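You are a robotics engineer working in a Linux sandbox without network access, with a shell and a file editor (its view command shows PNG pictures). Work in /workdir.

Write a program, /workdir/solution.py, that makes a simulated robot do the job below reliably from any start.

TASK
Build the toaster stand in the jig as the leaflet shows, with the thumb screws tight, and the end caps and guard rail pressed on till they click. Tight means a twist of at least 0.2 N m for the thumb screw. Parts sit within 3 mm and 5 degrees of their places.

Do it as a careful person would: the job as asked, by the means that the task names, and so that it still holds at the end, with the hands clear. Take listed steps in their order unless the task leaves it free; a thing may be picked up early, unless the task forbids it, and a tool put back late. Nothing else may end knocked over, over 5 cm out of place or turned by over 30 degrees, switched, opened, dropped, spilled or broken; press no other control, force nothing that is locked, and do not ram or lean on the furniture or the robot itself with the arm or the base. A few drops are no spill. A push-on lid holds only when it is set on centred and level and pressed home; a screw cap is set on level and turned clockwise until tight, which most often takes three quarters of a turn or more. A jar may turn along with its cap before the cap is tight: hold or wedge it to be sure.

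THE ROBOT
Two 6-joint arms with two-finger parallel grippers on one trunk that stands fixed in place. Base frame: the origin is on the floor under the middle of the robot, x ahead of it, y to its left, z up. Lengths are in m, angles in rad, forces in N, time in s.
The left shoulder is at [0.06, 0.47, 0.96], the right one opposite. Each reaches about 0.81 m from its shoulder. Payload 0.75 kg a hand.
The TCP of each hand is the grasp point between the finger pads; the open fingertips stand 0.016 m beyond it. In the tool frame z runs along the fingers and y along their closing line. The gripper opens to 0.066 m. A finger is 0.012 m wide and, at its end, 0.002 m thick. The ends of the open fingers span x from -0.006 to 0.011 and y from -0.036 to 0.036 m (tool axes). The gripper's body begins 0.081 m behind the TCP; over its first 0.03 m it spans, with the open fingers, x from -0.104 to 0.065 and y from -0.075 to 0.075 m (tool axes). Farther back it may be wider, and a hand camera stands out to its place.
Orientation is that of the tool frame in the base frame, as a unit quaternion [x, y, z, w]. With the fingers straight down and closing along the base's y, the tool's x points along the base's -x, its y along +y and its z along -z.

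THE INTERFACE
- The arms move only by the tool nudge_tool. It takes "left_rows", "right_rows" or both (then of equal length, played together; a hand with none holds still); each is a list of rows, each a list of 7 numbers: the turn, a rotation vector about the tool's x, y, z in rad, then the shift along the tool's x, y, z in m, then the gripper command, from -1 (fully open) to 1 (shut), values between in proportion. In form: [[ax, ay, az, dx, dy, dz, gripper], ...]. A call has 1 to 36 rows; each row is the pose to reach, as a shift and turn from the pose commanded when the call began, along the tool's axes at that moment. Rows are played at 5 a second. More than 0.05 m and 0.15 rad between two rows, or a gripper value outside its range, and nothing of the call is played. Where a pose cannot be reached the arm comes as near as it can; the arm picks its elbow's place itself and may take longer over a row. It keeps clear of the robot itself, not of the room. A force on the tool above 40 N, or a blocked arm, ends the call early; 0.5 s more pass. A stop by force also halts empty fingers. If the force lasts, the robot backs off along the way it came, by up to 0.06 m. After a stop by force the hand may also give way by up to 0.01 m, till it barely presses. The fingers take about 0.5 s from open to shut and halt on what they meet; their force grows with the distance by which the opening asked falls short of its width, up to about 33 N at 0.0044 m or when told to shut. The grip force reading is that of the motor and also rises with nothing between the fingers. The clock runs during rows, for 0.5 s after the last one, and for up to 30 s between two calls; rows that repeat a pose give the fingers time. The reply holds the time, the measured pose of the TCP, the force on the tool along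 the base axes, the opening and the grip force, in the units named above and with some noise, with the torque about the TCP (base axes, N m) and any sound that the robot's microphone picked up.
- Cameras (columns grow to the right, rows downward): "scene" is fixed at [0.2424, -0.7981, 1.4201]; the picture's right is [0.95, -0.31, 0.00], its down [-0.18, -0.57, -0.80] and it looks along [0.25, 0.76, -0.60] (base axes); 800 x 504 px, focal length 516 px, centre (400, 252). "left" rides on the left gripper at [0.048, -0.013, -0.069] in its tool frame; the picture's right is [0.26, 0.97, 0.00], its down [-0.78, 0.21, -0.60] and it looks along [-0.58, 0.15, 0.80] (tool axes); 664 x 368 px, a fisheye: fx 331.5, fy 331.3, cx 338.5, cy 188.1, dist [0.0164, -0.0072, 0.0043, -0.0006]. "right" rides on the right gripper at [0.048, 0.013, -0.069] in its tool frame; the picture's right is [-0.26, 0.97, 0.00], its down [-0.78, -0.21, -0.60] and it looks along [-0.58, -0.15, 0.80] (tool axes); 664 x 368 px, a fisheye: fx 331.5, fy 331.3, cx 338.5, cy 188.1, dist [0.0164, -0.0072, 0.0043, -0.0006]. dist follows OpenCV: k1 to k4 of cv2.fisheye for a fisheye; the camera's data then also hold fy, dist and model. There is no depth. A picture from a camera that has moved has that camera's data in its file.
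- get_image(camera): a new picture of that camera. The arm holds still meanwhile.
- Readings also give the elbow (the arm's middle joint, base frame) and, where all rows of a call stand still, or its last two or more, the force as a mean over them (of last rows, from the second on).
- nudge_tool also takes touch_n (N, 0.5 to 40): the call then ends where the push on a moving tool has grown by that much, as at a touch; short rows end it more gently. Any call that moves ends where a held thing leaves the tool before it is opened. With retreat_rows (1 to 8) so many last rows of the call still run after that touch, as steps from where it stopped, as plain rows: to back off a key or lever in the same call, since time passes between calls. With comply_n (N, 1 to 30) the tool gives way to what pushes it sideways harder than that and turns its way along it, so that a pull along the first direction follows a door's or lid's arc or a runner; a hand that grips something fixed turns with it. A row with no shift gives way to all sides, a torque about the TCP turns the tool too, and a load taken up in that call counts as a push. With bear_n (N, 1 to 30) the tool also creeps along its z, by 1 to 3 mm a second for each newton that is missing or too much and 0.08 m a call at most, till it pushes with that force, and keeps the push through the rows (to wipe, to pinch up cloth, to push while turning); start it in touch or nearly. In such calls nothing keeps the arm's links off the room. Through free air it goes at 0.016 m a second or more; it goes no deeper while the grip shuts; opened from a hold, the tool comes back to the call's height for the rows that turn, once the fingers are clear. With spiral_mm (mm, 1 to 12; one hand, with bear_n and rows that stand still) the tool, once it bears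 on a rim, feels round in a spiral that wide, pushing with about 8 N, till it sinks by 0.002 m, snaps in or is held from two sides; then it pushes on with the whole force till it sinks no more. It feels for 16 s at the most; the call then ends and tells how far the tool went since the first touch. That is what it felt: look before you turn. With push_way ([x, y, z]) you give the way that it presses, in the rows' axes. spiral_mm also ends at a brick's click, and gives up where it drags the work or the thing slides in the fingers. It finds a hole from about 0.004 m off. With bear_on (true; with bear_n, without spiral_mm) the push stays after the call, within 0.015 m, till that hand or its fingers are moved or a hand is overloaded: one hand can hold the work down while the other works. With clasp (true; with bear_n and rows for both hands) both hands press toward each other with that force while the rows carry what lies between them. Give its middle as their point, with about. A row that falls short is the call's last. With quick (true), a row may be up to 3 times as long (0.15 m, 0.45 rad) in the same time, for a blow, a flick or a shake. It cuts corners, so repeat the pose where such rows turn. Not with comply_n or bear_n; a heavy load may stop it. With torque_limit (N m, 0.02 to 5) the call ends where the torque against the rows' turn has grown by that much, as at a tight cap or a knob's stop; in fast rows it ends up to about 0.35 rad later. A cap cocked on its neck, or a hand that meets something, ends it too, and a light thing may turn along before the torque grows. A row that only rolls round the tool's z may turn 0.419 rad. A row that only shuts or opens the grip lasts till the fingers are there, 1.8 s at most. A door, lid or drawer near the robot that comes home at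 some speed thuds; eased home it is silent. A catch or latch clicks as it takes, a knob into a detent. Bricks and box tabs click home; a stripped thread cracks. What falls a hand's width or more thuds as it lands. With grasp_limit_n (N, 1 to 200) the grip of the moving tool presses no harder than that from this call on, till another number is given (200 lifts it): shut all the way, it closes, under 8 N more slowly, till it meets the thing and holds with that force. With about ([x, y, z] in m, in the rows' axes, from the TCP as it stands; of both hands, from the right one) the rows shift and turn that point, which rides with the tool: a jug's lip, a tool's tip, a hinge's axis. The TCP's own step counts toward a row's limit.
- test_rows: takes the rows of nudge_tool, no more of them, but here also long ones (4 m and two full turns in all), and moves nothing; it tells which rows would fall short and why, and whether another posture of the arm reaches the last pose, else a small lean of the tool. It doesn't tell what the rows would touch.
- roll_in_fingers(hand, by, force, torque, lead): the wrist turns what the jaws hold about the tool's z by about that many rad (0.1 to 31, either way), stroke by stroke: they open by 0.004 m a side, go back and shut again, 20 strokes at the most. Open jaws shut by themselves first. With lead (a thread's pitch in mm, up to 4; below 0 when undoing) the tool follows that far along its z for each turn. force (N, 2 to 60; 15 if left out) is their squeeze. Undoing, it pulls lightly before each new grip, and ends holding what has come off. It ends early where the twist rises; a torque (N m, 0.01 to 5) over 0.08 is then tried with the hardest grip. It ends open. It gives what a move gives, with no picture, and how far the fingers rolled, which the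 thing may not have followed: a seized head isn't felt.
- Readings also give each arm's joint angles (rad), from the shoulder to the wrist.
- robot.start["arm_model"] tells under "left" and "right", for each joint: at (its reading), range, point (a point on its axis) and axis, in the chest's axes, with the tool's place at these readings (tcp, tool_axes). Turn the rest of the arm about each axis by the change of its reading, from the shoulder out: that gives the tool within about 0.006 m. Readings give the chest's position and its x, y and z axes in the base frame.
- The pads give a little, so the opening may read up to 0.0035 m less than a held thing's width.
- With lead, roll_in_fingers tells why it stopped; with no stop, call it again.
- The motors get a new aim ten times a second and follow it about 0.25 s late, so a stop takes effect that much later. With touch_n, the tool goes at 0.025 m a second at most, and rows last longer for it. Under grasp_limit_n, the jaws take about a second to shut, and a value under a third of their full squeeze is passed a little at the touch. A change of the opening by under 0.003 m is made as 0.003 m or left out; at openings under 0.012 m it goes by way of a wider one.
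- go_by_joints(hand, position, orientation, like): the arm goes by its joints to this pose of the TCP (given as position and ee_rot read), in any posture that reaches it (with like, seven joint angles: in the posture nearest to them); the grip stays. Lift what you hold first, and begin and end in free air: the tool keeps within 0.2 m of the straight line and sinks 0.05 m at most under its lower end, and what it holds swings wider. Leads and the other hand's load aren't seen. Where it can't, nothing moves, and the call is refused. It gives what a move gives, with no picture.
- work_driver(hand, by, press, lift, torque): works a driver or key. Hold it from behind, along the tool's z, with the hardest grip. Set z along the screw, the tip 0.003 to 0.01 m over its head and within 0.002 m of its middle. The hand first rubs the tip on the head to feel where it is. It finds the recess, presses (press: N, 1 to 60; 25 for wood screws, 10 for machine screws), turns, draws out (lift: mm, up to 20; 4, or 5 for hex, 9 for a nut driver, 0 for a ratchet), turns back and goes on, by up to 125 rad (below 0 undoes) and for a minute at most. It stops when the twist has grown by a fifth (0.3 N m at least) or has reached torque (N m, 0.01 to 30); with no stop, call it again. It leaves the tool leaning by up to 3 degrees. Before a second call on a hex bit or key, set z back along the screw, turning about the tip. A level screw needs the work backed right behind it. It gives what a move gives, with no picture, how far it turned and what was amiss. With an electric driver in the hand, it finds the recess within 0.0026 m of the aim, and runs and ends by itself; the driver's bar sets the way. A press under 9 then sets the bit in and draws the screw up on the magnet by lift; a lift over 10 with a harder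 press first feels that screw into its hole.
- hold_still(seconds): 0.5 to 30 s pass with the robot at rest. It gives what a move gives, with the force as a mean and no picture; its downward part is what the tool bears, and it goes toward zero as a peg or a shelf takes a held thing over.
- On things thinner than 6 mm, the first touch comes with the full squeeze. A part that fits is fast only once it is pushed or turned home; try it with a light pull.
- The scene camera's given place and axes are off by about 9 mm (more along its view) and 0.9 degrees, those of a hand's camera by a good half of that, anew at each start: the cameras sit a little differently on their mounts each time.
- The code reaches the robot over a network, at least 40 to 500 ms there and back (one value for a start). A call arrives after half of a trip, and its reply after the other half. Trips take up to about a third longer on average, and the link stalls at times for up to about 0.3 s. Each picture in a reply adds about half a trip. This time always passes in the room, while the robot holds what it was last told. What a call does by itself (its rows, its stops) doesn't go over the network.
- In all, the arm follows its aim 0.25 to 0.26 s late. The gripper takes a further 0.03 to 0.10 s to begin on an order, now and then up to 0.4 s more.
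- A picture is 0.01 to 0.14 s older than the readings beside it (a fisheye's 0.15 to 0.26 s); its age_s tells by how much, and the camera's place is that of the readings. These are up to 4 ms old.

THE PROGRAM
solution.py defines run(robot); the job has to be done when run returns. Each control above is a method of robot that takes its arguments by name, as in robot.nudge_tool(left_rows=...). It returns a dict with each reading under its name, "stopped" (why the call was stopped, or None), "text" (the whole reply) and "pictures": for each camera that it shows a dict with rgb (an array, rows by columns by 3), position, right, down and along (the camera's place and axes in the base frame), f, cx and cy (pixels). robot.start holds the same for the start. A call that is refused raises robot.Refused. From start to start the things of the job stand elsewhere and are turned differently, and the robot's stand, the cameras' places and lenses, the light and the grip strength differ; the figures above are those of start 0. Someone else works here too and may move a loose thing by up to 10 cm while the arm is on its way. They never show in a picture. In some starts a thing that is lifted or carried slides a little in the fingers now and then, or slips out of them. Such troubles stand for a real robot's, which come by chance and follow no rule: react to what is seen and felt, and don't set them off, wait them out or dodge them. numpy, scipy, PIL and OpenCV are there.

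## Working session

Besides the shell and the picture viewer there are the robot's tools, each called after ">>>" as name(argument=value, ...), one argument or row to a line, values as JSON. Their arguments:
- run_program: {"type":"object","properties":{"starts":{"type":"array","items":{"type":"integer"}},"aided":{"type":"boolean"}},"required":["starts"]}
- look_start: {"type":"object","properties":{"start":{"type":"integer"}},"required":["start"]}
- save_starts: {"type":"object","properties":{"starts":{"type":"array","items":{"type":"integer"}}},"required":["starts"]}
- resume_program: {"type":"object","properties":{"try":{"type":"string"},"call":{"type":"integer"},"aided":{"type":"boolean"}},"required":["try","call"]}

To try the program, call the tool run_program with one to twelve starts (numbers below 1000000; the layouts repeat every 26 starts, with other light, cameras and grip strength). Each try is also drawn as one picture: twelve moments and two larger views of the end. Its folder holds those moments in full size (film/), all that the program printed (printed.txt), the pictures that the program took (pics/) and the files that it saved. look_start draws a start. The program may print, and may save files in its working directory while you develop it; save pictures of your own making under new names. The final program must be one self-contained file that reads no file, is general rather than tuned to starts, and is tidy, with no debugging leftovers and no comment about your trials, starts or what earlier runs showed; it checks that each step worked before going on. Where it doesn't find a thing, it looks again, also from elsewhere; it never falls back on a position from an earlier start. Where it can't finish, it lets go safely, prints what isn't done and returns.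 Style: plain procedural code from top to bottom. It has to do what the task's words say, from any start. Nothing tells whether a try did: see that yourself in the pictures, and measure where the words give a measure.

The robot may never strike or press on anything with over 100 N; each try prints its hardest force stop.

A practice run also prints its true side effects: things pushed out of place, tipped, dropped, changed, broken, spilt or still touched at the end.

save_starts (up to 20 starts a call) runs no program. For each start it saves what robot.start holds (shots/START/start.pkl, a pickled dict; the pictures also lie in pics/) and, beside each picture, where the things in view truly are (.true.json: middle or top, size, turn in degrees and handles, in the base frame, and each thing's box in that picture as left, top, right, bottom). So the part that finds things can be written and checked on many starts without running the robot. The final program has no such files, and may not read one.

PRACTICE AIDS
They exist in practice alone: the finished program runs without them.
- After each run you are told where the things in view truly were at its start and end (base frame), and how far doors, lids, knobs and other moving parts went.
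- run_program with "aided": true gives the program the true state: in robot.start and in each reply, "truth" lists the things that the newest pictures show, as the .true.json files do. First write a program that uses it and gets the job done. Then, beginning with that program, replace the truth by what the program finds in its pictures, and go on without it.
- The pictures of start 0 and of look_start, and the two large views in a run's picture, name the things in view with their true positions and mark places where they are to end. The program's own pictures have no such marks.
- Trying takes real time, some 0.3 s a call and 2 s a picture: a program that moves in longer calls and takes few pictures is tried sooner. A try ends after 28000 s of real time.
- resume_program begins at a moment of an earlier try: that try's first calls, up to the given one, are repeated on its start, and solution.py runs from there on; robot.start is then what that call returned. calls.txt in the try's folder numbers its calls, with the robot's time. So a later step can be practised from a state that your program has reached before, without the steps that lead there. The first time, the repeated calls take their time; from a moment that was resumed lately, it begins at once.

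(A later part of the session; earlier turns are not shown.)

>>> run_program(
  starts=[187,191,201,196,203,205,206,182,194,184,190,192],
)

```text
start 187: the program ran to its end; ended at 3665 s after 1587 calls; force stops 0; side effects: none; picture: runs/045_start187/film.png
truly, at the start (base frame, m): assembly jig middle [0.553, -0.04, 0.764], turned -90.0 degrees; side frame middle [0.468, -0.41, 0.851], turned 90.0 degrees; side frame middle [0.468, -0.475, 0.851], turned 90.0 degrees; cross brace middle [0.468, -0.268, 0.764], turned 0.0 degrees; cross brace middle [0.468, -0.312, 0.764], turned 0.0 degrees; cross brace middle [0.468, -0.356, 0.764], turned 0.0 degrees; steel shelf middle [0.473, 0.272, 0.77], turned 0.0 degrees; utensil hook middle [0.311, 0.144, 0.756], turned -65.0 degrees; utensil hook middle [0.354, 0.008, 0.754], turned 82.0 degrees; utensil hook middle [0.396, -0.18, 0.765], turned 53.0 degrees; utensil hook middle [0.285, 0.122, 0.76], turned -150.0 degrees; utensil hook middle [0.351, -0.144, 0.754], turned -164.0 degrees; guard rail middle [0.473, 0.415, 0.781], turned 0.0 degrees; thumb screw middle [0.282, 0.093, 0.755], turned 129.0 degrees; end cap middle [0.311, -0.072, 0.758], turned -90.0 degrees; thumb screw middle [0.379, 0.118, 0.758], turned 12.0 degrees
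truly, at the end (base frame, m): assembly jig middle [0.553, -0.04, 0.764], turned -90.0 degrees; side frame middle [0.553, 0.09, 0.854], turned -90.0 degrees; side frame middle [0.553, -0.17, 0.854], turned 90.0 degrees; cross brace middle [0.553, -0.04, 0.809], turned -90.0 degrees; cross brace middle [0.613, -0.04, 0.809], turned -90.0 degrees; cross brace middle [0.492, -0.04, 0.809], turned -90.0 degrees; steel shelf middle [0.547, -0.04, 0.931], turned -90.0 degrees; utensil hook middle [0.441, -0.09, 0.926], turned -90.0 degrees; utensil hook middle [0.442, 0.059, 0.925], turned -89.0 degrees; utensil hook middle [0.441, -0.04, 0.925], turned -90.0 degrees; utensil hook middle [0.441, -0.141, 0.925], turned -90.0 degrees; utensil hook middle [0.442, 0.009, 0.925], turned -90.0 degrees; guard rail middle [0.632, -0.041, 0.958], turned -90.0 degrees; thumb screw middle [0.508, 0.1, 0.933], turned -35.0 degrees; end cap middle [0.656, 0.099, 0.956], turned 0.0 degrees; thumb screw middle [0.508, -0.18, 0.933], turned -126.0 degrees
shelf: it has shifted in the fingers
front right thumb screw: it is not where it was
hook 3: it is not where it was
The toaster stand is built.

start 191: the program ran to its end; ended at 3425 s after 1033 calls; force stops 86, the hardest at 40 N; side effects: ts frame0 is still touched; picture: runs/045_start191/film.png
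truly, at the start (base frame, m): assembly jig middle [0.553, -0.04, 0.764], turned -90.0 degrees; side frame middle [0.487, -0.409, 0.851], turned 89.0 degrees; side frame middle [0.486, -0.473, 0.851], turned 89.0 degrees; cross brace middle [0.491, -0.266, 0.764], turned -1.0 degrees; cross brace middle [0.49, -0.31, 0.764], turned -1.0 degrees; cross brace middle [0.488, -0.354, 0.764], turned -1.0 degrees; steel shelf middle [0.501, 0.269, 0.77], turned 1.0 degrees; utensil hook middle [0.378, 0.118, 0.754], turned 156.0 degrees; utensil hook middle [0.351, -0.17, 0.754], turned 92.0 degrees; utensil hook middle [0.337, -0.019, 0.755], turned -6.0 degrees; utensil hook middle [0.402, -0.038, 0.756], turned -165.0 degrees; utensil hook middle [0.361, -0.139, 0.784], turned -89.0 degrees; guard rail middle [0.499, 0.412, 0.781], turned 1.0 degrees; thumb screw middle [0.298, 0.113, 0.77], turned -89.0 degrees; end cap middle [0.302, -0.072, 0.758], turned -89.0 degrees; thumb screw middle [0.299, 0.067, 0.77], turned -89.0 degrees
truly, at the end (base frame, m): assembly jig middle [0.553, -0.04, 0.764], turned -90.0 degrees; side frame middle [0.423, 0.155, 0.867], turned -78.0 degrees; side frame middle [0.486, -0.473, 0.851], turned 89.0 degrees; cross brace middle [0.491, -0.266, 0.764], turned -1.0 degrees; cross brace middle [0.49, -0.31, 0.764], turned -1.0 degrees; cross brace middle [0.488, -0.354, 0.764], turned -1.0 degrees; steel shelf middle [0.444, 0.287, 0.77], turned -1.0 degrees; utensil hook middle [0.378, 0.118, 0.754], turned 156.0 degrees; utensil hook middle [0.351, -0.17, 0.754], turned 92.0 degrees; utensil hook middle [0.337, -0.019, 0.755], turned -6.0 degrees; utensil hook middle [0.402, -0.038, 0.756], turned -165.0 degrees; utensil hook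 middle [0.361, -0.139, 0.784], turned -89.0 degrees; guard rail middle [0.499, 0.412, 0.781], turned 1.0 degrees; thumb screw middle [0.298, 0.113, 0.77], turned -89.0 degrees; end cap middle [0.302, -0.072, 0.758], turned -89.0 degrees; thumb screw middle [0.299, 0.067, 0.77], turned -89.0 degrees
solution.py:3731: RuntimeWarning: invalid value encountered in arccos
  T=P@g.tool;z=T[:3,2];return '%s t%.0f az%.0f m%.0f %s'%(g.arm.name[0],np.arccos(-z[2])/DEG,np.arctan2(z[1],z[0])/DEG,g.margin/MM,np.round(g.tool[:3,3]/MM).astype(int))
left side frame: it has turned in the fingers
left side frame: there is no way there
right hand: there is no way there
Not done: left side frame, right side frame, brace step, shelf step, screw step, cap step, rail step, hook step

start 201: the program ran to its end; ended at 3598 s after 1540 calls; force stops 0; side effects: none; picture: runs/045_start201/film.png
truly, at the start (base frame, m): assembly jig middle [0.653, -0.14, 0.764], turned -90.0 degrees; side frame middle [0.565, -0.501, 0.851], turned 90.0 degrees; side frame middle [0.565, -0.566, 0.851], turned 90.0 degrees; cross brace middle [0.567, -0.359, 0.764], turned 0.0 degrees; cross brace middle [0.566, -0.403, 0.764], turned 0.0 degrees; cross brace middle [0.566, -0.447, 0.764], turned 0.0 degrees; steel shelf middle [0.573, 0.172, 0.77], turned 0.0 degrees; utensil hook middle [0.47, -0.03, 0.784], turned -90.0 degrees; utensil hook middle [0.469, -0.08, 0.784], turned -90.0 degrees; utensil hook middle [0.469, -0.13, 0.784], turned -90.0 degrees; utensil hook middle [0.446, -0.171, 0.754], turned 9.0 degrees; utensil hook middle [0.473, -0.31, 0.749], turned 73.0 degrees; guard rail middle [0.573, 0.315, 0.781], turned 0.0 degrees; thumb screw middle [0.413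, 0.024, 0.77], turned -90.0 degrees; end cap middle [0.411, -0.161, 0.758], turned -90.0 degrees; thumb screw middle [0.488, 0.008, 0.758], turned 12.0 degrees
truly, at the end (base frame, m): assembly jig middle [0.617, -0.155, 0.764], turned -100.0 degrees; side frame middle [0.638, -0.026, 0.854], turned -100.0 degrees; side frame middle [0.595, -0.283, 0.854], turned 80.0 degrees; cross brace middle [0.558, -0.145, 0.809], turned 80.0 degrees; cross brace middle [0.617, -0.155, 0.809], turned 80.0 degrees; cross brace middle [0.676, -0.166, 0.809], turned 80.0 degrees; steel shelf middle [0.611, -0.154, 0.931], turned -100.0 degrees; utensil hook middle [0.515, -0.088, 0.925], turned -100.0 degrees; utensil hook middle [0.498, -0.186, 0.925], turned -100.0 degrees; utensil hook middle [0.507, -0.137, 0.925], turned -100.0 degrees; utensil hook middle [0.49, -0.236, 0.925], turned -100.0 degrees; utensil hook middle [0.523, -0.038, 0.925], turned -100.0 degrees; guard rail middle [0.694, -0.168, 0.958], turned -100.0 degrees; thumb screw middle [0.684, -0.024, 0.933], turned -95.0 degrees; end cap middle [0.492, -0.276, 0.956], turned -10.0 degrees; thumb screw middle [0.596, -0.009, 0.933], turned 148.0 degrees
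The toaster stand is built.

start 196: the program ran to its end; ended at 1846 s after 826 calls; force stops 0; side effects: none; picture: runs/045_start196/film.png
truly, at the start (base frame, m): assembly jig middle [0.553, -0.14, 0.764], turned -90.0 degrees; side frame middle [0.444, -0.508, 0.851], turned 92.0 degrees; side frame middle [0.445, -0.573, 0.851], turned 92.0 degrees; cross brace middle [0.349, -0.355, 0.764], turned 178.0 degrees; cross brace middle [0.441, -0.41, 0.764], turned 2.0 degrees; cross brace middle [0.442, -0.454, 0.764], turned 2.0 degrees; steel shelf middle [0.464, 0.167, 0.77], turned 2.0 degrees; utensil hook middle [0.363, -0.039, 0.784], turned -89.0 degrees; utensil hook middle [0.364, -0.089, 0.784], turned -89.0 degrees; utensil hook middle [0.365, -0.139, 0.784], turned -89.0 degrees; utensil hook middle [0.358, -0.288, 0.754], turned 93.0 degrees; utensil hook middle [0.366, -0.239, 0.784], turned -89.0 degrees; guard rail middle [0.46, 0.31, 0.781], turned 2.0 degrees; thumb screw middle [0.305, 0.013, 0.77], turned -89.0 degrees; end cap middle [0.308, -0.172, 0.758], turned -89.0 degrees; thumb screw middle [0.274, -0.041, 0.754], turned 162.0 degrees
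truly, at the end (base frame, m): assembly jig middle [0.553, -0.14, 0.764], turned -90.0 degrees; side frame middle [0.553, -0.01, 0.854], turned -90.0 degrees; side frame middle [0.553, -0.27, 0.854], turned 90.0 degrees; cross brace middle [0.553, -0.141, 0.809], turned 90.0 degrees; cross brace middle [0.613, -0.14, 0.809], turned 90.0 degrees; cross brace middle [0.493, -0.141, 0.809], turned 90.0 degrees; steel shelf middle [0.547, -0.14, 0.931], turned -90.0 degrees; utensil hook middle [0.362, -0.042, 0.784], turned -88.0 degrees; utensil hook middle [0.363, -0.093, 0.784], turned -88.0 degrees; utensil hook middle [0.364, -0.143, 0.784], turned -88.0 degrees; utensil hook middle [0.359, -0.29, 0.754], turned 92.0 degrees; utensil hook middle [0.366, -0.242, 0.784], turned -90.0 degrees; guard rail middle [0.46, 0.31, 0.781], turned 2.0 degrees; thumb screw middle [0.598, -0.28, 0.933], turned -168.0 degrees; end cap middle [0.307, -0.175, 0.758], turned -89.0 degrees; thumb screw middle [0.508, -0.28, 0.933], turned -145.0 degrees
back cross brace: it does not go in
Not done: front left thumb screw, cap step, rail step, hook step

start 203: the program ran to its end; ended at 2796 s after 1213 calls; force stops 0; side effects: none; picture: runs/045_start203/film.png
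truly, at the start (base frame, m): assembly jig middle [0.553, -0.04, 0.764], turned -90.0 degrees; side frame middle [0.468, -0.41, 0.851], turned 90.0 degrees; side frame middle [0.468, -0.475, 0.851], turned 90.0 degrees; cross brace middle [0.468, -0.268, 0.764], turned 0.0 degrees; cross brace middle [0.468, -0.312, 0.764], turned 0.0 degrees; cross brace middle [0.468, -0.356, 0.764], turned 0.0 degrees; steel shelf middle [0.454, 0.269, 0.77], turned 0.0 degrees; utensil hook middle [0.368, -0.14, 0.785], turned -89.0 degrees; utensil hook middle [0.368, 0.01, 0.784], turned -90.0 degrees; utensil hook middle [0.368, -0.04, 0.784], turned -90.0 degrees; utensil hook middle [0.35, -0.098, 0.754], turned 86.0 degrees; utensil hook middle [0.346, -0.197, 0.754], turned 173.0 degrees; guard rail middle [0.456, 0.411, 0.781], turned 0.0 degrees; thumb screw middle [0.351, 0.097, 0.758], turned -107.0 degrees; end cap middle [0.311, -0.072, 0.758], turned -90.0 degrees; thumb screw middle [0.259, 0.071, 0.759], turned -154.0 degrees
truly, at the end (base frame, m): assembly jig middle [0.553, -0.04, 0.764], turned -90.0 degrees; side frame middle [0.553, 0.09, 0.854], turned -90.0 degrees; side frame middle [0.554, -0.17, 0.854], turned 90.0 degrees; cross brace middle [0.554, -0.039, 0.809], turned -90.0 degrees; cross brace middle [0.614, -0.039, 0.809], turned -90.0 degrees; cross brace middle [0.494, -0.039, 0.809], turned 90.0 degrees; steel shelf middle [0.548, -0.04, 0.931], turned -90.0 degrees; utensil hook middle [0.442, -0.139, 0.925], turned -90.0 degrees; utensil hook middle [0.442, -0.039, 0.925], turned -90.0 degrees; utensil hook middle [0.442, -0.09, 0.925], turned -90.0 degrees; utensil hook middle [0.442, 0.06, 0.925], turned -89.0 degrees; utensil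 hook middle [0.442, 0.01, 0.926], turned -90.0 degrees; guard rail middle [0.633, -0.04, 0.958], turned -90.0 degrees; thumb screw middle [0.509, -0.179, 0.933], turned -3.0 degrees; end cap middle [0.656, 0.1, 0.956], turned -90.0 degrees; thumb screw middle [0.508, 0.1, 0.933], turned -15.0 degrees
The toaster stand is built.

start 205: the program ran to its end; ended at 2599 s after 1214 calls; force stops 1, the hardest at 40 N; side effects: none; picture: runs/045_start205/film.png
truly, at the start (base frame, m): assembly jig middle [0.553, -0.04, 0.764], turned -90.0 degrees; side frame middle [0.471, -0.41, 0.851], turned 90.0 degrees; side frame middle [0.471, -0.475, 0.851], turned 90.0 degrees; cross brace middle [0.47, -0.268, 0.764], turned 0.0 degrees; cross brace middle [0.47, -0.312, 0.764], turned 0.0 degrees; cross brace middle [0.47, -0.356, 0.764], turned 0.0 degrees; steel shelf middle [0.473, 0.272, 0.77], turned 0.0 degrees; utensil hook middle [0.359, 0.128, 0.754], turned -27.0 degrees; utensil hook middle [0.417, -0.095, 0.768], turned -8.0 degrees; utensil hook middle [0.406, 0.111, 0.768], turned 160.0 degrees; utensil hook middle [0.369, -0.143, 0.754], turned -117.0 degrees; utensil hook middle [0.358, -0.017, 0.754], turned 172.0 degrees; guard rail middle [0.473, 0.415, 0.781], turned 0.0 degrees; thumb screw middle [0.282, 0.111, 0.755], turned -136.0 degrees; end cap middle [0.357, -0.052, 0.758], turned 115.0 degrees; thumb screw middle [0.341, 0.073, 0.758], turned 136.0 degrees
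truly, at the end (base frame, m): assembly jig middle [0.553, -0.04, 0.764], turned -90.0 degrees; side frame middle [0.553, 0.09, 0.854], turned -90.0 degrees; side frame middle [0.554, -0.17, 0.854], turned 90.0 degrees; cross brace middle [0.613, -0.04, 0.809], turned -90.0 degrees; cross brace middle [0.553, -0.04, 0.809], turned -90.0 degrees; cross brace middle [0.493, -0.039, 0.809], turned -90.0 degrees; steel shelf middle [0.547, -0.04, 0.931], turned -90.0 degrees; utensil hook middle [0.441, -0.089, 0.925], turned -91.0 degrees; utensil hook middle [0.441, 0.01, 0.926], turned -89.0 degrees; utensil hook middle [0.441, -0.14, 0.925], turned -89.0 degrees; utensil hook middle [0.441, -0.04, 0.925], turned -90.0 degrees; utensil hook middle [0.441, 0.06, 0.925], turned -89.0 degrees; guard rail middle [0.632, -0.04, 0.958], turned -90.0 degrees; thumb screw middle [0.508, 0.1, 0.933], turned -46.0 degrees; end cap middle [0.451, 0.1, 0.956], turned 90.0 degrees; thumb screw middle [0.509, -0.18, 0.933], turned -124.0 degrees
front left thumb screw: it is not where it was
The toaster stand is built.

start 206: the program ran to its end; ended at 3684 s after 1510 calls; force stops 1, the hardest at 40 N; side effects: none; picture: runs/045_start206/film.png
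truly, at the start (base frame, m): assembly jig middle [0.603, -0.09, 0.764], turned -90.0 degrees; side frame middle [0.521, -0.459, 0.851], turned 90.0 degrees; side frame middle [0.521, -0.524, 0.851], turned 90.0 degrees; cross brace middle [0.522, -0.317, 0.764], turned 0.0 degrees; cross brace middle [0.522, -0.361, 0.764], turned 0.0 degrees; cross brace middle [0.521, -0.405, 0.764], turned 0.0 degrees; steel shelf middle [0.523, 0.222, 0.77], turned 0.0 degrees; utensil hook middle [0.396, 0.01, 0.754], turned -119.0 degrees; utensil hook middle [0.447, 0.076, 0.755], turned 0.0 degrees; utensil hook middle [0.418, -0.09, 0.784], turned -90.0 degrees; utensil hook middle [0.446, -0.248, 0.753], turned -33.0 degrees; utensil hook middle [0.415, -0.169, 0.754], turned -132.0 degrees; guard rail middle [0.523, 0.365, 0.781], turned 0.0 degrees; thumb screw middle [0.374, 0.106, 0.749], turned 94.0 degrees; end cap middle [0.361, -0.122, 0.758], turned -90.0 degrees; thumb screw middle [0.408, -0.057, 0.758], turned -122.0 degrees
truly, at the end (base frame, m): assembly jig middle [0.568, -0.105, 0.764], turned -98.0 degrees; side frame middle [0.587, 0.024, 0.854], turned -98.0 degrees; side frame middle [0.549, -0.235, 0.854], turned 82.0 degrees; cross brace middle [0.509, -0.097, 0.809], turned 82.0 degrees; cross brace middle [0.627, -0.115, 0.809], turned 82.0 degrees; cross brace middle [0.568, -0.106, 0.809], turned 82.0 degrees; steel shelf middle [0.562, -0.105, 0.931], turned -98.0 degrees; utensil hook middle [0.457, -0.09, 0.925], turned -98.0 degrees; utensil hook middle [0.464, -0.041, 0.925], turned -98.0 degrees; utensil hook middle [0.449, -0.139, 0.925], turned -98.0 degrees; utensil hook middle [0.471, 0.009, 0.925], turned -98.0 degrees; utensil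 hook middle [0.442, -0.189, 0.925], turned -98.0 degrees; guard rail middle [0.645, -0.117, 0.958], turned -98.0 degrees; thumb screw middle [0.503, -0.238, 0.933], turned -73.0 degrees; end cap middle [0.487, 0.048, 0.956], turned -98.0 degrees; thumb screw middle [0.543, 0.04, 0.933], turned 179.0 degrees
hook: it is not where it was
The toaster stand is built.

start 182: the program ran to its end; ended at 2820 s after 1272 calls; force stops 1, the hardest at 40 N; side effects: none; picture: runs/045_start182/film.png
truly, at the start (base frame, m): assembly jig middle [0.603, -0.04, 0.764], turned -90.0 degrees; side frame middle [0.518, -0.41, 0.851], turned 90.0 degrees; side frame middle [0.518, -0.475, 0.851], turned 90.0 degrees; cross brace middle [0.457, -0.26, 0.764], turned 5.0 degrees; cross brace middle [0.518, -0.312, 0.764], turned 0.0 degrees; cross brace middle [0.518, -0.356, 0.764], turned 0.0 degrees; steel shelf middle [0.523, 0.272, 0.77], turned 0.0 degrees; utensil hook middle [0.414, 0.094, 0.754], turned -103.0 degrees; utensil hook middle [0.418, 0.01, 0.784], turned -90.0 degrees; utensil hook middle [0.394, 0.04, 0.754], turned 84.0 degrees; utensil hook middle [0.418, -0.09, 0.784], turned -90.0 degrees; utensil hook middle [0.436, -0.187, 0.754], turned 140.0 degrees; guard rail middle [0.523, 0.415, 0.781], turned 0.0 degrees; thumb screw middle [0.413, 0.147, 0.763], turned 87.0 degrees; end cap middle [0.406, -0.032, 0.758], turned 35.0 degrees; thumb screw middle [0.361, 0.067, 0.77], turned -90.0 degrees
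truly, at the end (base frame, m): assembly jig middle [0.603, -0.04, 0.764], turned -90.0 degrees; side frame middle [0.604, 0.09, 0.854], turned -90.0 degrees; side frame middle [0.603, -0.17, 0.854], turned 90.0 degrees; cross brace middle [0.603, -0.04, 0.809], turned 90.0 degrees; cross brace middle [0.663, -0.04, 0.809], turned 90.0 degrees; cross brace middle [0.543, -0.04, 0.809], turned 90.0 degrees; steel shelf middle [0.597, -0.04, 0.931], turned -90.0 degrees; utensil hook middle [0.491, -0.039, 0.925], turned -90.0 degrees; utensil hook middle [0.491, -0.089, 0.926], turned -90.0 degrees; utensil hook middle [0.492, 0.061, 0.925], turned -91.0 degrees; utensil hook middle [0.491, -0.139, 0.925], turned -90.0 degrees; utensil hook middle [0.492, 0.011, 0.925], turned -90.0 degrees; guard rail middle [0.682, -0.04, 0.958], turned -90.0 degrees; thumb screw middle [0.559, 0.1, 0.933], turned 147.0 degrees; end cap middle [0.706, 0.1, 0.956], turned 0.0 degrees; thumb screw middle [0.649, 0.1, 0.933], turned -47.0 degrees
middle cross brace: it has snapped round in the fingers
The toaster stand is built.

start 194: the program ran to its end; ended at 4351 s after 1747 calls; force stops 1, the hardest at 47 N; side effects: none; picture: runs/045_start194/film.png
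truly, at the start (base frame, m): assembly jig middle [0.653, -0.19, 0.764], turned -90.0 degrees; side frame middle [0.568, -0.56, 0.851], turned 90.0 degrees; side frame middle [0.568, -0.625, 0.851], turned 90.0 degrees; cross brace middle [0.568, -0.418, 0.764], turned 0.0 degrees; cross brace middle [0.568, -0.462, 0.764], turned 0.0 degrees; cross brace middle [0.568, -0.506, 0.764], turned 0.0 degrees; steel shelf middle [0.563, 0.112, 0.77], turned -1.0 degrees; utensil hook middle [0.519, -0.103, 0.768], turned -104.0 degrees; utensil hook middle [0.468, -0.14, 0.784], turned -90.0 degrees; utensil hook middle [0.445, -0.212, 0.754], turned 35.0 degrees; utensil hook middle [0.462, -0.355, 0.754], turned 119.0 degrees; utensil hook middle [0.52, -0.203, 0.768], turned -5.0 degrees; guard rail middle [0.564, 0.255, 0.781], turned -1.0 degrees; thumb screw middle [0.456, -0.053, 0.758], turned -43.0 degrees; end cap middle [0.411, -0.222, 0.758], turned -90.0 degrees; thumb screw middle [0.411, -0.083, 0.77], turned -90.0 degrees
truly, at the end (base frame, m): assembly jig middle [0.627, -0.201, 0.764], turned -96.0 degrees; side frame middle [0.64, -0.072, 0.854], turned -96.0 degrees; side frame middle [0.615, -0.33, 0.854], turned 84.0 degrees; cross brace middle [0.627, -0.201, 0.809], turned 84.0 degrees; cross brace middle [0.568, -0.195, 0.809], turned 84.0 degrees; cross brace middle [0.686, -0.207, 0.809], turned 84.0 degrees; steel shelf middle [0.621, -0.2, 0.931], turned -96.0 degrees; utensil hook middle [0.515, -0.19, 0.925], turned -96.0 degrees; utensil hook middle [0.511, -0.24, 0.925], turned -96.0 degrees; utensil hook middle [0.525, -0.091, 0.925], turned -96.0 degrees; utensil hook middle [0.506, -0.29, 0.925], turned -95.0 degrees; utensil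 hook middle [0.52, -0.141, 0.925], turned -96.0 degrees; guard rail middle [0.705, -0.208, 0.958], turned -96.0 degrees; thumb screw middle [0.596, -0.057, 0.933], turned 153.0 degrees; end cap middle [0.512, -0.33, 0.956], turned 175.0 degrees; thumb screw middle [0.659, -0.344, 0.933], turned -175.0 degrees
front right end cap: the fingers have met something
hook 5: it cannot be set in as it is held
The toaster stand is built.

start 184: the program ran to its end; ended at 584 s after 192 calls; force stops 52, the hardest at 49 N; side effects: none; picture: runs/045_start184/film.png
truly, at the start (base frame, m): assembly jig middle [0.603, -0.09, 0.764], turned -90.0 degrees; side frame middle [0.518, -0.46, 0.851], turned 90.0 degrees; side frame middle [0.518, -0.525, 0.851], turned 90.0 degrees; cross brace middle [0.518, -0.318, 0.764], turned 0.0 degrees; cross brace middle [0.518, -0.362, 0.764], turned 0.0 degrees; cross brace middle [0.518, -0.406, 0.764], turned 0.0 degrees; steel shelf middle [0.523, 0.222, 0.77], turned 0.0 degrees; utensil hook middle [0.386, 0.034, 0.754], turned -34.0 degrees; utensil hook middle [0.43, 0.065, 0.754], turned -173.0 degrees; utensil hook middle [0.397, -0.109, 0.754], turned 111.0 degrees; utensil hook middle [0.435, -0.262, 0.754], turned 125.0 degrees; utensil hook middle [0.396, -0.176, 0.754], turned 69.0 degrees; guard rail middle [0.523, 0.365, 0.781], turned 0.0 degrees; thumb screw middle [0.342, 0.068, 0.758], turned -127.0 degrees; end cap middle [0.361, -0.122, 0.758], turned -90.0 degrees; thumb screw middle [0.399, -0.032, 0.758], turned 95.0 degrees
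truly, at the end (base frame, m): assembly jig middle [0.603, -0.09, 0.764], turned -90.0 degrees; side frame middle [0.478, -0.369, 0.772], turned -55.0 degrees; side frame middle [0.511, -0.526, 0.853], turned 88.0 degrees; cross brace middle [0.524, -0.339, 0.764], turned 19.0 degrees; cross brace middle [0.521, -0.373, 0.764], turned 11.0 degrees; cross brace middle [0.515, -0.412, 0.761], turned 9.0 degrees; steel shelf middle [0.482, 0.247, 0.77], turned -1.0 degrees; utensil hook middle [0.386, 0.034, 0.754], turned -34.0 degrees; utensil hook middle [0.43, 0.066, 0.754], turned -173.0 degrees; utensil hook middle [0.397, -0.108, 0.754], turned 111.0 degrees; utensil hook middle [0.444, -0.265, 0.745], turned 179.0 degrees; utensil hook middle [0.396, -0.175, 0.754], turned 69.0 degrees; guard rail middle [0.523, 0.365, 0.781], turned 0.0 degrees; thumb screw middle [0.342, 0.069, 0.758], turned -127.0 degrees; end cap middle [0.361, -0.121, 0.758], turned -90.0 degrees; thumb screw middle [0.399, -0.031, 0.758], turned 97.0 degrees
left side frame: it has turned in the fingers
left side frame: there is no way there
left side frame: it cannot be set in as it is held
left side frame: things are not where they were
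left side frame: it is not where it was
Not done: left side frame, right side frame, brace step, shelf step, screw step, cap step, rail step, hook step

start 190: the program ran to its end; ended at 4387 s after 1484 calls; force stops 0; side effects: none; picture: runs/045_start190/film.png
truly, at the start (base frame, m): assembly jig middle [0.603, -0.14, 0.764], turned -90.0 degrees; side frame middle [0.518, -0.51, 0.851], turned 90.0 degrees; side frame middle [0.518, -0.575, 0.851], turned 90.0 degrees; cross brace middle [0.518, -0.368, 0.764], turned 0.0 degrees; cross brace middle [0.518, -0.412, 0.764], turned 0.0 degrees; cross brace middle [0.518, -0.456, 0.764], turned 0.0 degrees; steel shelf middle [0.525, 0.167, 0.77], turned 0.0 degrees; utensil hook middle [0.415, -0.002, 0.754], turned 93.0 degrees; utensil hook middle [0.412, -0.281, 0.754], turned -39.0 degrees; utensil hook middle [0.42, -0.134, 0.754], turned -131.0 degrees; utensil hook middle [0.418, -0.19, 0.784], turned -90.0 degrees; utensil hook middle [0.418, -0.24, 0.784], turned -90.0 degrees; guard rail middle [0.526, 0.31, 0.781], turned 0.0 degrees; thumb screw middle [0.361, 0.013, 0.77], turned -90.0 degrees; end cap middle [0.361, -0.172, 0.758], turned -90.0 degrees; thumb screw middle [0.38, -0.012, 0.758], turned 76.0 degrees
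truly, at the end (base frame, m): assembly jig middle [0.582, -0.151, 0.764], turned -95.0 degrees; side frame middle [0.593, -0.021, 0.854], turned -95.0 degrees; side frame middle [0.571, -0.28, 0.854], turned 85.0 degrees; cross brace middle [0.523, -0.146, 0.809], turned 85.0 degrees; cross brace middle [0.642, -0.156, 0.809], turned 85.0 degrees; cross brace middle [0.582, -0.151, 0.809], turned 85.0 degrees; steel shelf middle [0.576, -0.15, 0.931], turned -95.0 degrees; utensil hook middle [0.421, 0.026, 0.754], turned 92.0 degrees; utensil hook middle [0.41, -0.254, 0.754], turned -41.0 degrees; utensil hook middle [0.422, -0.108, 0.754], turned -133.0 degrees; utensil hook middle [0.419, -0.161, 0.784], turned -92.0 degrees; utensil hook middle [0.417, -0.211, 0.784], turned -92.0 degrees; guard rail middle [0.527, 0.313, 0.781], turned -1.0 degrees; thumb screw middle [0.153, -0.067, 0.055], turned -55.0 degrees; end cap middle [0.362, -0.142, 0.758], turned -91.0 degrees; thumb screw middle [0.525, -0.286, 0.933], turned 154.0 degrees
front right thumb screw: it has slipped out of the fingers
Not done: front left thumb screw, cap step, rail step, hook step

start 192: the program ran to its end; ended at 2777 s after 1329 calls; force stops 0; side effects: none; picture: runs/045_start192/film.png
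truly, at the start (base frame, m): assembly jig middle [0.553, -0.24, 0.764], turned -90.0 degrees; side frame middle [0.468, -0.61, 0.851], turned 90.0 degrees; side frame middle [0.468, -0.675, 0.851], turned 90.0 degrees; cross brace middle [0.468, -0.468, 0.764], turned 0.0 degrees; cross brace middle [0.468, -0.512, 0.764], turned 0.0 degrees; cross brace middle [0.468, -0.556, 0.764], turned 0.0 degrees; steel shelf middle [0.473, 0.072, 0.77], turned 0.0 degrees; utensil hook middle [0.359, -0.227, 0.754], turned 81.0 degrees; utensil hook middle [0.368, -0.19, 0.784], turned -92.0 degrees; utensil hook middle [0.373, -0.102, 0.754], turned 161.0 degrees; utensil hook middle [0.368, -0.29, 0.784], turned -90.0 degrees; utensil hook middle [0.373, -0.403, 0.754], turned 101.0 degrees; guard rail middle [0.473, 0.215, 0.781], turned 0.0 degrees; thumb screw middle [0.308, -0.053, 0.749], turned 61.0 degrees; end cap middle [0.311, -0.272, 0.758], turned -90.0 degrees; thumb screw middle [0.285, -0.13, 0.758], turned -128.0 degrees
truly, at the end (base frame, m): assembly jig middle [0.553, -0.24, 0.764], turned -90.0 degrees; side frame middle [0.553, -0.11, 0.854], turned -90.0 degrees; side frame middle [0.553, -0.37, 0.854], turned 90.0 degrees; cross brace middle [0.613, -0.24, 0.809], turned -90.0 degrees; cross brace middle [0.493, -0.24, 0.809], turned 90.0 degrees; steel shelf middle [0.547, -0.24, 0.931], turned -90.0 degrees; utensil hook middle [0.441, -0.14, 0.925], turned -90.0 degrees; utensil hook middle [0.441, -0.19, 0.926], turned -90.0 degrees; utensil hook middle [0.441, -0.34, 0.926], turned -90.0 degrees; utensil hook middle [0.441, -0.24, 0.926], turned -89.0 degrees; utensil hook middle [0.441, -0.29, 0.926], turned -90.0 degrees; guard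 rail middle [0.632, -0.24, 0.958], turned -90.0 degrees; thumb screw middle [0.508, -0.379, 0.933], turned -38.0 degrees; end cap middle [0.656, -0.379, 0.956], turned -179.0 degrees; thumb screw middle [0.508, -0.1, 0.933], turned -64.0 degrees; end cap middle [0.451, -0.38, 0.956], turned 91.0 degrees
front left thumb screw: the fingers have missed it
back right end cap: it is not where it was
back left end cap: it does not go in
back left end cap: it cannot be set in as it is held
The toaster stand is built.
```

```bash
cd /workdir; rm -rf runs/045*/pics; cat L.sh; W=190 ./L.sh 045_start191 30 130 | head -90
```

```text
#!/bin/bash
# L.sh RUN from to [extra grep -v pattern]
awk -v a=$2 -v b=$3 '$1>=a && $1<=b' /workdir/runs/$1/log.txt | grep -v -E "bring|find | CK |doubt|${4:-@@@}" | sed -E 's/^([0-9]+) [0-9]+\/[0-9]+/\1/; s/ cross brace//; s/ thumb screw//' | cut -c1-${W:-125}
41 PLAN draw 1.94 l t0 az-169 m9 [-97   3  22] -> l t0 az-169 m9 [-97   3  22]  0
44 before shelf 6 (0.85 331) 
46 before shelf 6 (0.84 350) 
48 shut 14.7 of 14.6
53 PLAN none
53 PLAN none
53 PLAN none
53 PLAN hook 27 rake 19.25 r t10 az0 m0 [-42   1  17] -> r t10 az0 m0 [-42   1  17]  1
70 PLAN hook 29 rake 19.43 r t0 az150 m0 [-39  -1  14] -> r t0 az150 m0 [-39  -1  14]  1
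85 PLAN hook 30 rake 19.22 r t0 az171 m0 [-43   1  12] -> r t0 az171 m0 [-43   1  12]  1
99 PLAN hook 31 rake 19.44 r t20 az135 m0 [-41   2  17] -> r t20 az135 m0 [-41   2  17]  1
112 PLAN hook 32 rake 19.23 r t0 az175 m0 [-42   0  12] -> r t0 az175 m0 [-42   0  12]  1
127 PLAN hook 33 rake 19.35 r t0 az171 m0 [-44   1  11] -> r t0 az171 m0 [-44   1  11]  1
```

```bash
cd /workdir && W=190 ./L.sh 045_start184 30 120 | head -80
```

```text
41 PLAN draw 2.02 l t5 az-2 m9 [-97   4  22] -> l t5 az-2 m9 [-97   4  22]  0
44 before shelf 6 (0.83 285) 
46 before shelf 6 (0.86 272) 
48 shut 14.7 of 14.6
53 PLAN none
53 PLAN none
53 PLAN none
53 PLAN none
53 PLAN frame 8 direct 4.73 r t90 az-90 m9 [ 68   3 162] -> r t90 az90 m9 [ 68   3 162] left side frame 0
55 before frame 8 (0.70 412) 
57 before frame 8 (0.63 408) 
59 shut 14.7 of 15.0
60 lifted 14.7
61 held 0.81 278.0 [-0.0 -0.0 -0.0 0.0 0.0 -0.0] op 14.7
61 view right (0.81 282) 
61 PLAN frame 8 direct 4.07 r t90 az-89 m5 [ 70   2 162] -> r t91 az91 m9 [ 70   2 162] left side frame 0
66 follow up shelf 6 False 0.37 0.44 [481.8 258.6 761.9]
67 follow up shelf 6 True 0.37 0.52 [490.6 261.8 761.8]
70 held far 0.76 859.0 [6.2 0.3 7.9 -1.5 25.3 0.4]
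70 held 0.53 841.0 [-0.8 0.3 0.1 0.9 -0.1 0.3] op 14.5
70 view right (0.75 274) 
70 view left (0.77 591) 
73 view left (0.71 539) 
73 TROUBLE it has turned in the fingers
73 PLAN frame 8 direct 1.65 r t92 az91 m5 [ 71   1 163] -> r t85 az83 m9 [ 71   1 163] left side frame 0
74 !! nudge_tool stopped in row 4 (right hand): the force on the tool passed its limit at 40 N (the readings are from after the stop); the commanded pose is now the measured one ()
76 !! nudge_tool stopped in row 3 (right hand): the force on the tool passed its limit at 40 N (the readings are from after the stop); the commanded pose is now the measured one ()
76 TROUBLE there is no way there
76 PLAN frame 8 direct 1.61 r t89 az88 m5 [ 71   1 163] -> r t85 az83 m9 [ 71   1 163] left side frame 0
77 !! nudge_tool stopped in row 5 (right hand): the force on the tool passed its limit at 40 N (the readings are from after the stop); the commanded pose is now the measured one ()
78 !! nudge_tool stopped in row 3 (right hand): the force on the tool passed its limit at 40 N (the readings are from after the stop); the commanded pose is now the measured one ()
78 TROUBLE there is no way there
78 PLAN frame 8 direct 1.59 r t89 az88 m5 [ 71   1 163] -> r t85 az83 m9 [ 71   1 163] left side frame 0
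79 !! nudge_tool stopped in row 3 (right hand): the force on the tool passed its limit at 40 N (the readings are from after the stop); the commanded pose is now the measured one ()
80 !! nudge_tool stopped in row 4 (right hand): the force on the tool passed its limit at 40 N (the readings are from after the stop); the commanded pose is now the measured one ()
80 TROUBLE there is no way there
80 PLAN frame 8 direct 1.54 r t89 az87 m5 [ 71   1 163] -> r t85 az83 m9 [ 71   1 163] left side frame 0
81 !! nudge_tool stopped in row 4 (right hand): the force on the tool passed its limit at 40 N (the readings are from after the stop); the commanded pose is now the measured one ()
82 !! nudge_tool stopped in row 3 (right hand): the force on the tool passed its limit at 40 N (the readings are from after the stop); the commanded pose is now the measured one ()
82 TROUBLE there is no way there
82 PLAN none
83 !! nudge_tool stopped in row 3 (right hand): the force on the tool passed its limit at 40 N (the readings are from after the stop); the commanded pose is now the measured one ()
84 !! nudge_tool stopped in row 4 (right hand): the force on the tool passed its limit at 40 N (the readings are from after the stop); the commanded pose is now the measured one ()
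84 TROUBLE there is no way there
84 PLAN none
85 !! nudge_tool stopped in row 3 (right hand): the force on the tool passed its limit at 40 N (the readings are from after the stop); the commanded pose is now the measured one ()
86 !! nudge_tool stopped in row 4 (right hand): the force on the tool passed its limit at 40 N (the readings are from after the stop); the commanded pose is now the measured one ()
86 TROUBLE there is no way there
86 PLAN none
87 !! nudge_tool stopped in row 3 (right hand): the force on the tool passed its limit at 40 N (the readings are from after the stop); the commanded pose is now the measured one ()
88 !! nudge_tool stopped in row 18 (right hand): the force on the tool passed its limit at 40 N (the readings are from after the stop); the commanded pose is now the measured one ()
88 TROUBLE there is no way there
88 PLAN none
89 !! nudge_tool stopped in row 3 (right hand): the force on the tool passed its limit at 40 N (the readings are from after the stop); the commanded pose is now the measured one ()
90 !! nudge_tool stopped in row 15 (right hand): the force on the tool passed its limit at 40 N (the readings are from after the stop); the commanded pose is now the measured one ()
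90 TROUBLE there is no way there
90 PLAN none
91 !! nudge_tool stopped in row 4 (right hand): the force on the tool passed its limit at 40 N (the readings are from after the stop); the commanded pose is now the measured one ()
92 !! nudge_tool stopped in row 6 (right hand): the force on the tool passed its limit at 40 N (the readings are from after the stop); the commanded pose is now the measured one ()
92 TROUBLE there is no way there
92 PLAN none
93 !! nudge_tool stopped in row 3 (right hand): the force on the tool passed its limit at 40 N (the readings are from after the stop); the commanded pose is now the measured one ()
94 !! nudge_tool stopped in row 3 (right hand): the force on the tool passed its limit at 40 N (the readings are from after the stop); the commanded pose is now the measured one ()
94 TROUBLE there is no way there
94 PLAN none
95 !! nudge_tool stopped in row 4 (right hand): the force on the tool passed its limit at 40 N (the readings are from after the stop); the commanded pose is now the measured one ()
96 !! nudge_tool stopped in row 5 (right hand): the force on the tool passed its limit at 40 N (the readings are from after the stop); the commanded pose is now the measured one ()
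96 TROUBLE there is no way there
96 PLAN none
97 !! nudge_tool stopped in row 5 (right hand): the force on the tool passed its limit at 40 N (the readings are from after the stop); the commanded pose is now the measured one ()
98 !! nudge_tool stopped in row 9 (right hand): the force on the tool passed its limit at 40 N (the readings are from after the stop); the commanded pose is now the measured one ()
98 TROUBLE there is no way there
98 PLAN none
99 !! nudge_tool stopped in row 9 (right hand): the force on the tool passed its limit at 40 N (the readings are from after the stop); the commanded pose is now the measured one ()
100 !! nudge_tool stopped in row 4 (right hand): the force on the tool passed its limit at 40 N (the readings are from after the stop); the commanded pose is now the measured one ()
100 TROUBLE there is no way there
100 PLAN frame 8 direct 1.68 r t78 az87 m5 [ 71   1 163] -> r t85 az83 m9 [ 71   1 163] left side frame 0
101 !! nudge_tool stopped in row 6 (right hand): the force on the tool passed its limit at 40 N (the readings are from after the stop); the commanded pose is now the measured one ()
102 !! nudge_tool stopped in row 3 (right hand): the force on the tool passed its limit at 40 N (the readings are from after the stop); the commanded pose is now the measured one ()
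102 TROUBLE there is no way there
```

```bash
cd /workdir && ls -la --time-style=full-iso runs/045*/film.png | awk '{print $7,$9}' | cut -c1-8,19-; grep -n "frame" runs/045_start191/log.txt | head -5 | cut -c1-150; awk '$1>=59 && $1<=76' runs/045_start184/log.txt | cut -c1-200; cat t60.py; sed -n 59,78p runs/045_start184/calls.txt | cut -c1-150
```

```text
00:00:00 runs/045_start182/film.png
00:00:00 runs/045_start184/film.png
00:00:00 runs/045_start187/film.png
00:00:00 runs/045_start190/film.png
00:00:00 runs/045_start191/film.png
00:00:00 runs/045_start192/film.png
00:00:00 runs/045_start194/film.png
00:00:00 runs/045_start196/film.png
00:00:00 runs/045_start201/film.png
00:00:00 runs/045_start203/film.png
00:00:00 runs/045_start205/film.png
00:00:00 runs/045_start206/film.png
2:26 55/5 find frame * [484.5 -477.3 851.9] tilt 0.45 fit 0.66 hue 0.64 n 1748
3:26 57/6 find frame * [486.0 -412.7 853.3] tilt 0.14 fit 0.72 hue 0.67 n 1763
4:26 64/7 find frame tray * [486.7 -382.3 754.2] tilt 0.31 fit 0.80 hue 0.48 n 1223
641:929 2574/652 CK frame
642:929 2575/652 PLAN frame 8 direct 3.91 r t90 az-92 m9 [ 62   3 162] -> r t90 az90 m9 [ 62   3 162] left side frame 0
59 300/48 shut 14.7 of 15.0
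60 303/48 lifted 14.7
61 304/48 held 0.81 278.0 [-0.0 -0.0 -0.0 0.0 0.0 -0.0] op 14.7
61 304/48 view right (0.81 282) 
61 304/48 CK frame
61 304/48 PLAN frame 8 direct 4.07 r t90 az-89 m5 [ 70   2 162] -> r t91 az91 m9 [ 70   2 162] left side frame 0
65 330/49 CK hover
66 331/49 follow up shelf 6 False 0.37 0.44 [481.8 258.6 761.9]
67 334/51 follow up shelf 6 True 0.37 0.52 [490.6 261.8 761.8]
70 340/52 held far 0.76 859.0 [6.2 0.3 7.9 -1.5 25.3 0.4]
70 340/52 held 0.53 841.0 [-0.8 0.3 0.1 0.9 -0.1 0.3] op 14.5
70 340/52 view right (0.75 274) 
70 340/52 view left (0.77 591) 
70 340/52 doubt 0.71
73 348/52 view left (0.71 539) 
73 348/52 doubt 0.44
73 348/52 TROUBLE it has turned in the fingers
73 348/52 CK frame
73 348/52 PLAN frame 8 direct 1.65 r t92 az91 m5 [ 71   1 163] -> r t85 az83 m9 [ 71   1 163] left side frame 0
74 350/52 !! nudge_tool stopped in row 4 (right hand): the force on the tool passed its limit at 40 N (the readings are from after the stop); the commanded pose is now the measured one ()
76 354/52 !! nudge_tool stopped in row 3 (right hand): the force on the tool passed its limit at 40 N (the readings are from after the stop); the commanded pose is now the measured one ()
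76 354/52 TROUBLE there is no way there
76 354/52 CK frame
76 354/52 PLAN frame 8 direct 1.61 r t89 az88 m5 [ 71   1 163] -> r t85 az83 m9 [ 71   1 163] left side frame 0
import sys
exec(open('/workdir/final.py').read());exec(open('/workdir/devx.py').read())
C=load_calls(sys.argv[1]);a,b=int(sys.argv[2]),int(sys.argv[3]);h=sys.argv[4]
for i in range(a,b+1):
    k,kw,r=C[i]
    if k=='get_image' or h+'_rows' not in kw: continue
    print(i,len(kw[h+'_rows']),'p',np.round(np.array(r[h+'_position'])*1000,1),'F',r[h+'_force'],'T',r[h+'_wrist_torque'],'q',np.round(np.delete(r[h+'_joint angles'],2),2),'op %.1f'%(r[h+'_opening']*1000),'last',np.round(np.array(kw[h+'_rows'][-1][:6])*[57,57,57,1e3,1e3,1e3],1), notes(r)[1:3] if '-n' in sys.argv else '')
59 185.9 s nudge_tool
60 188.1 s nudge_tool
61 188.3 s get_image
62 197.8 s nudge_tool
63 204.1 s nudge_tool
64 210.5 s nudge_tool
65 216.9 s nudge_tool
66 217.2 s get_image
67 217.7 s get_image
68 223.3 s nudge_tool
69 224.5 s nudge_tool
70 224.7 s get_image
71 231.6 s nudge_tool
72 233.2 s nudge_tool
73 233.5 s get_image
74 235.3 s nudge_tool
75 239.3 s nudge_tool
76 240.7 s nudge_tool
77 242.4 s nudge_tool
78 243.8 s nudge_tool
```

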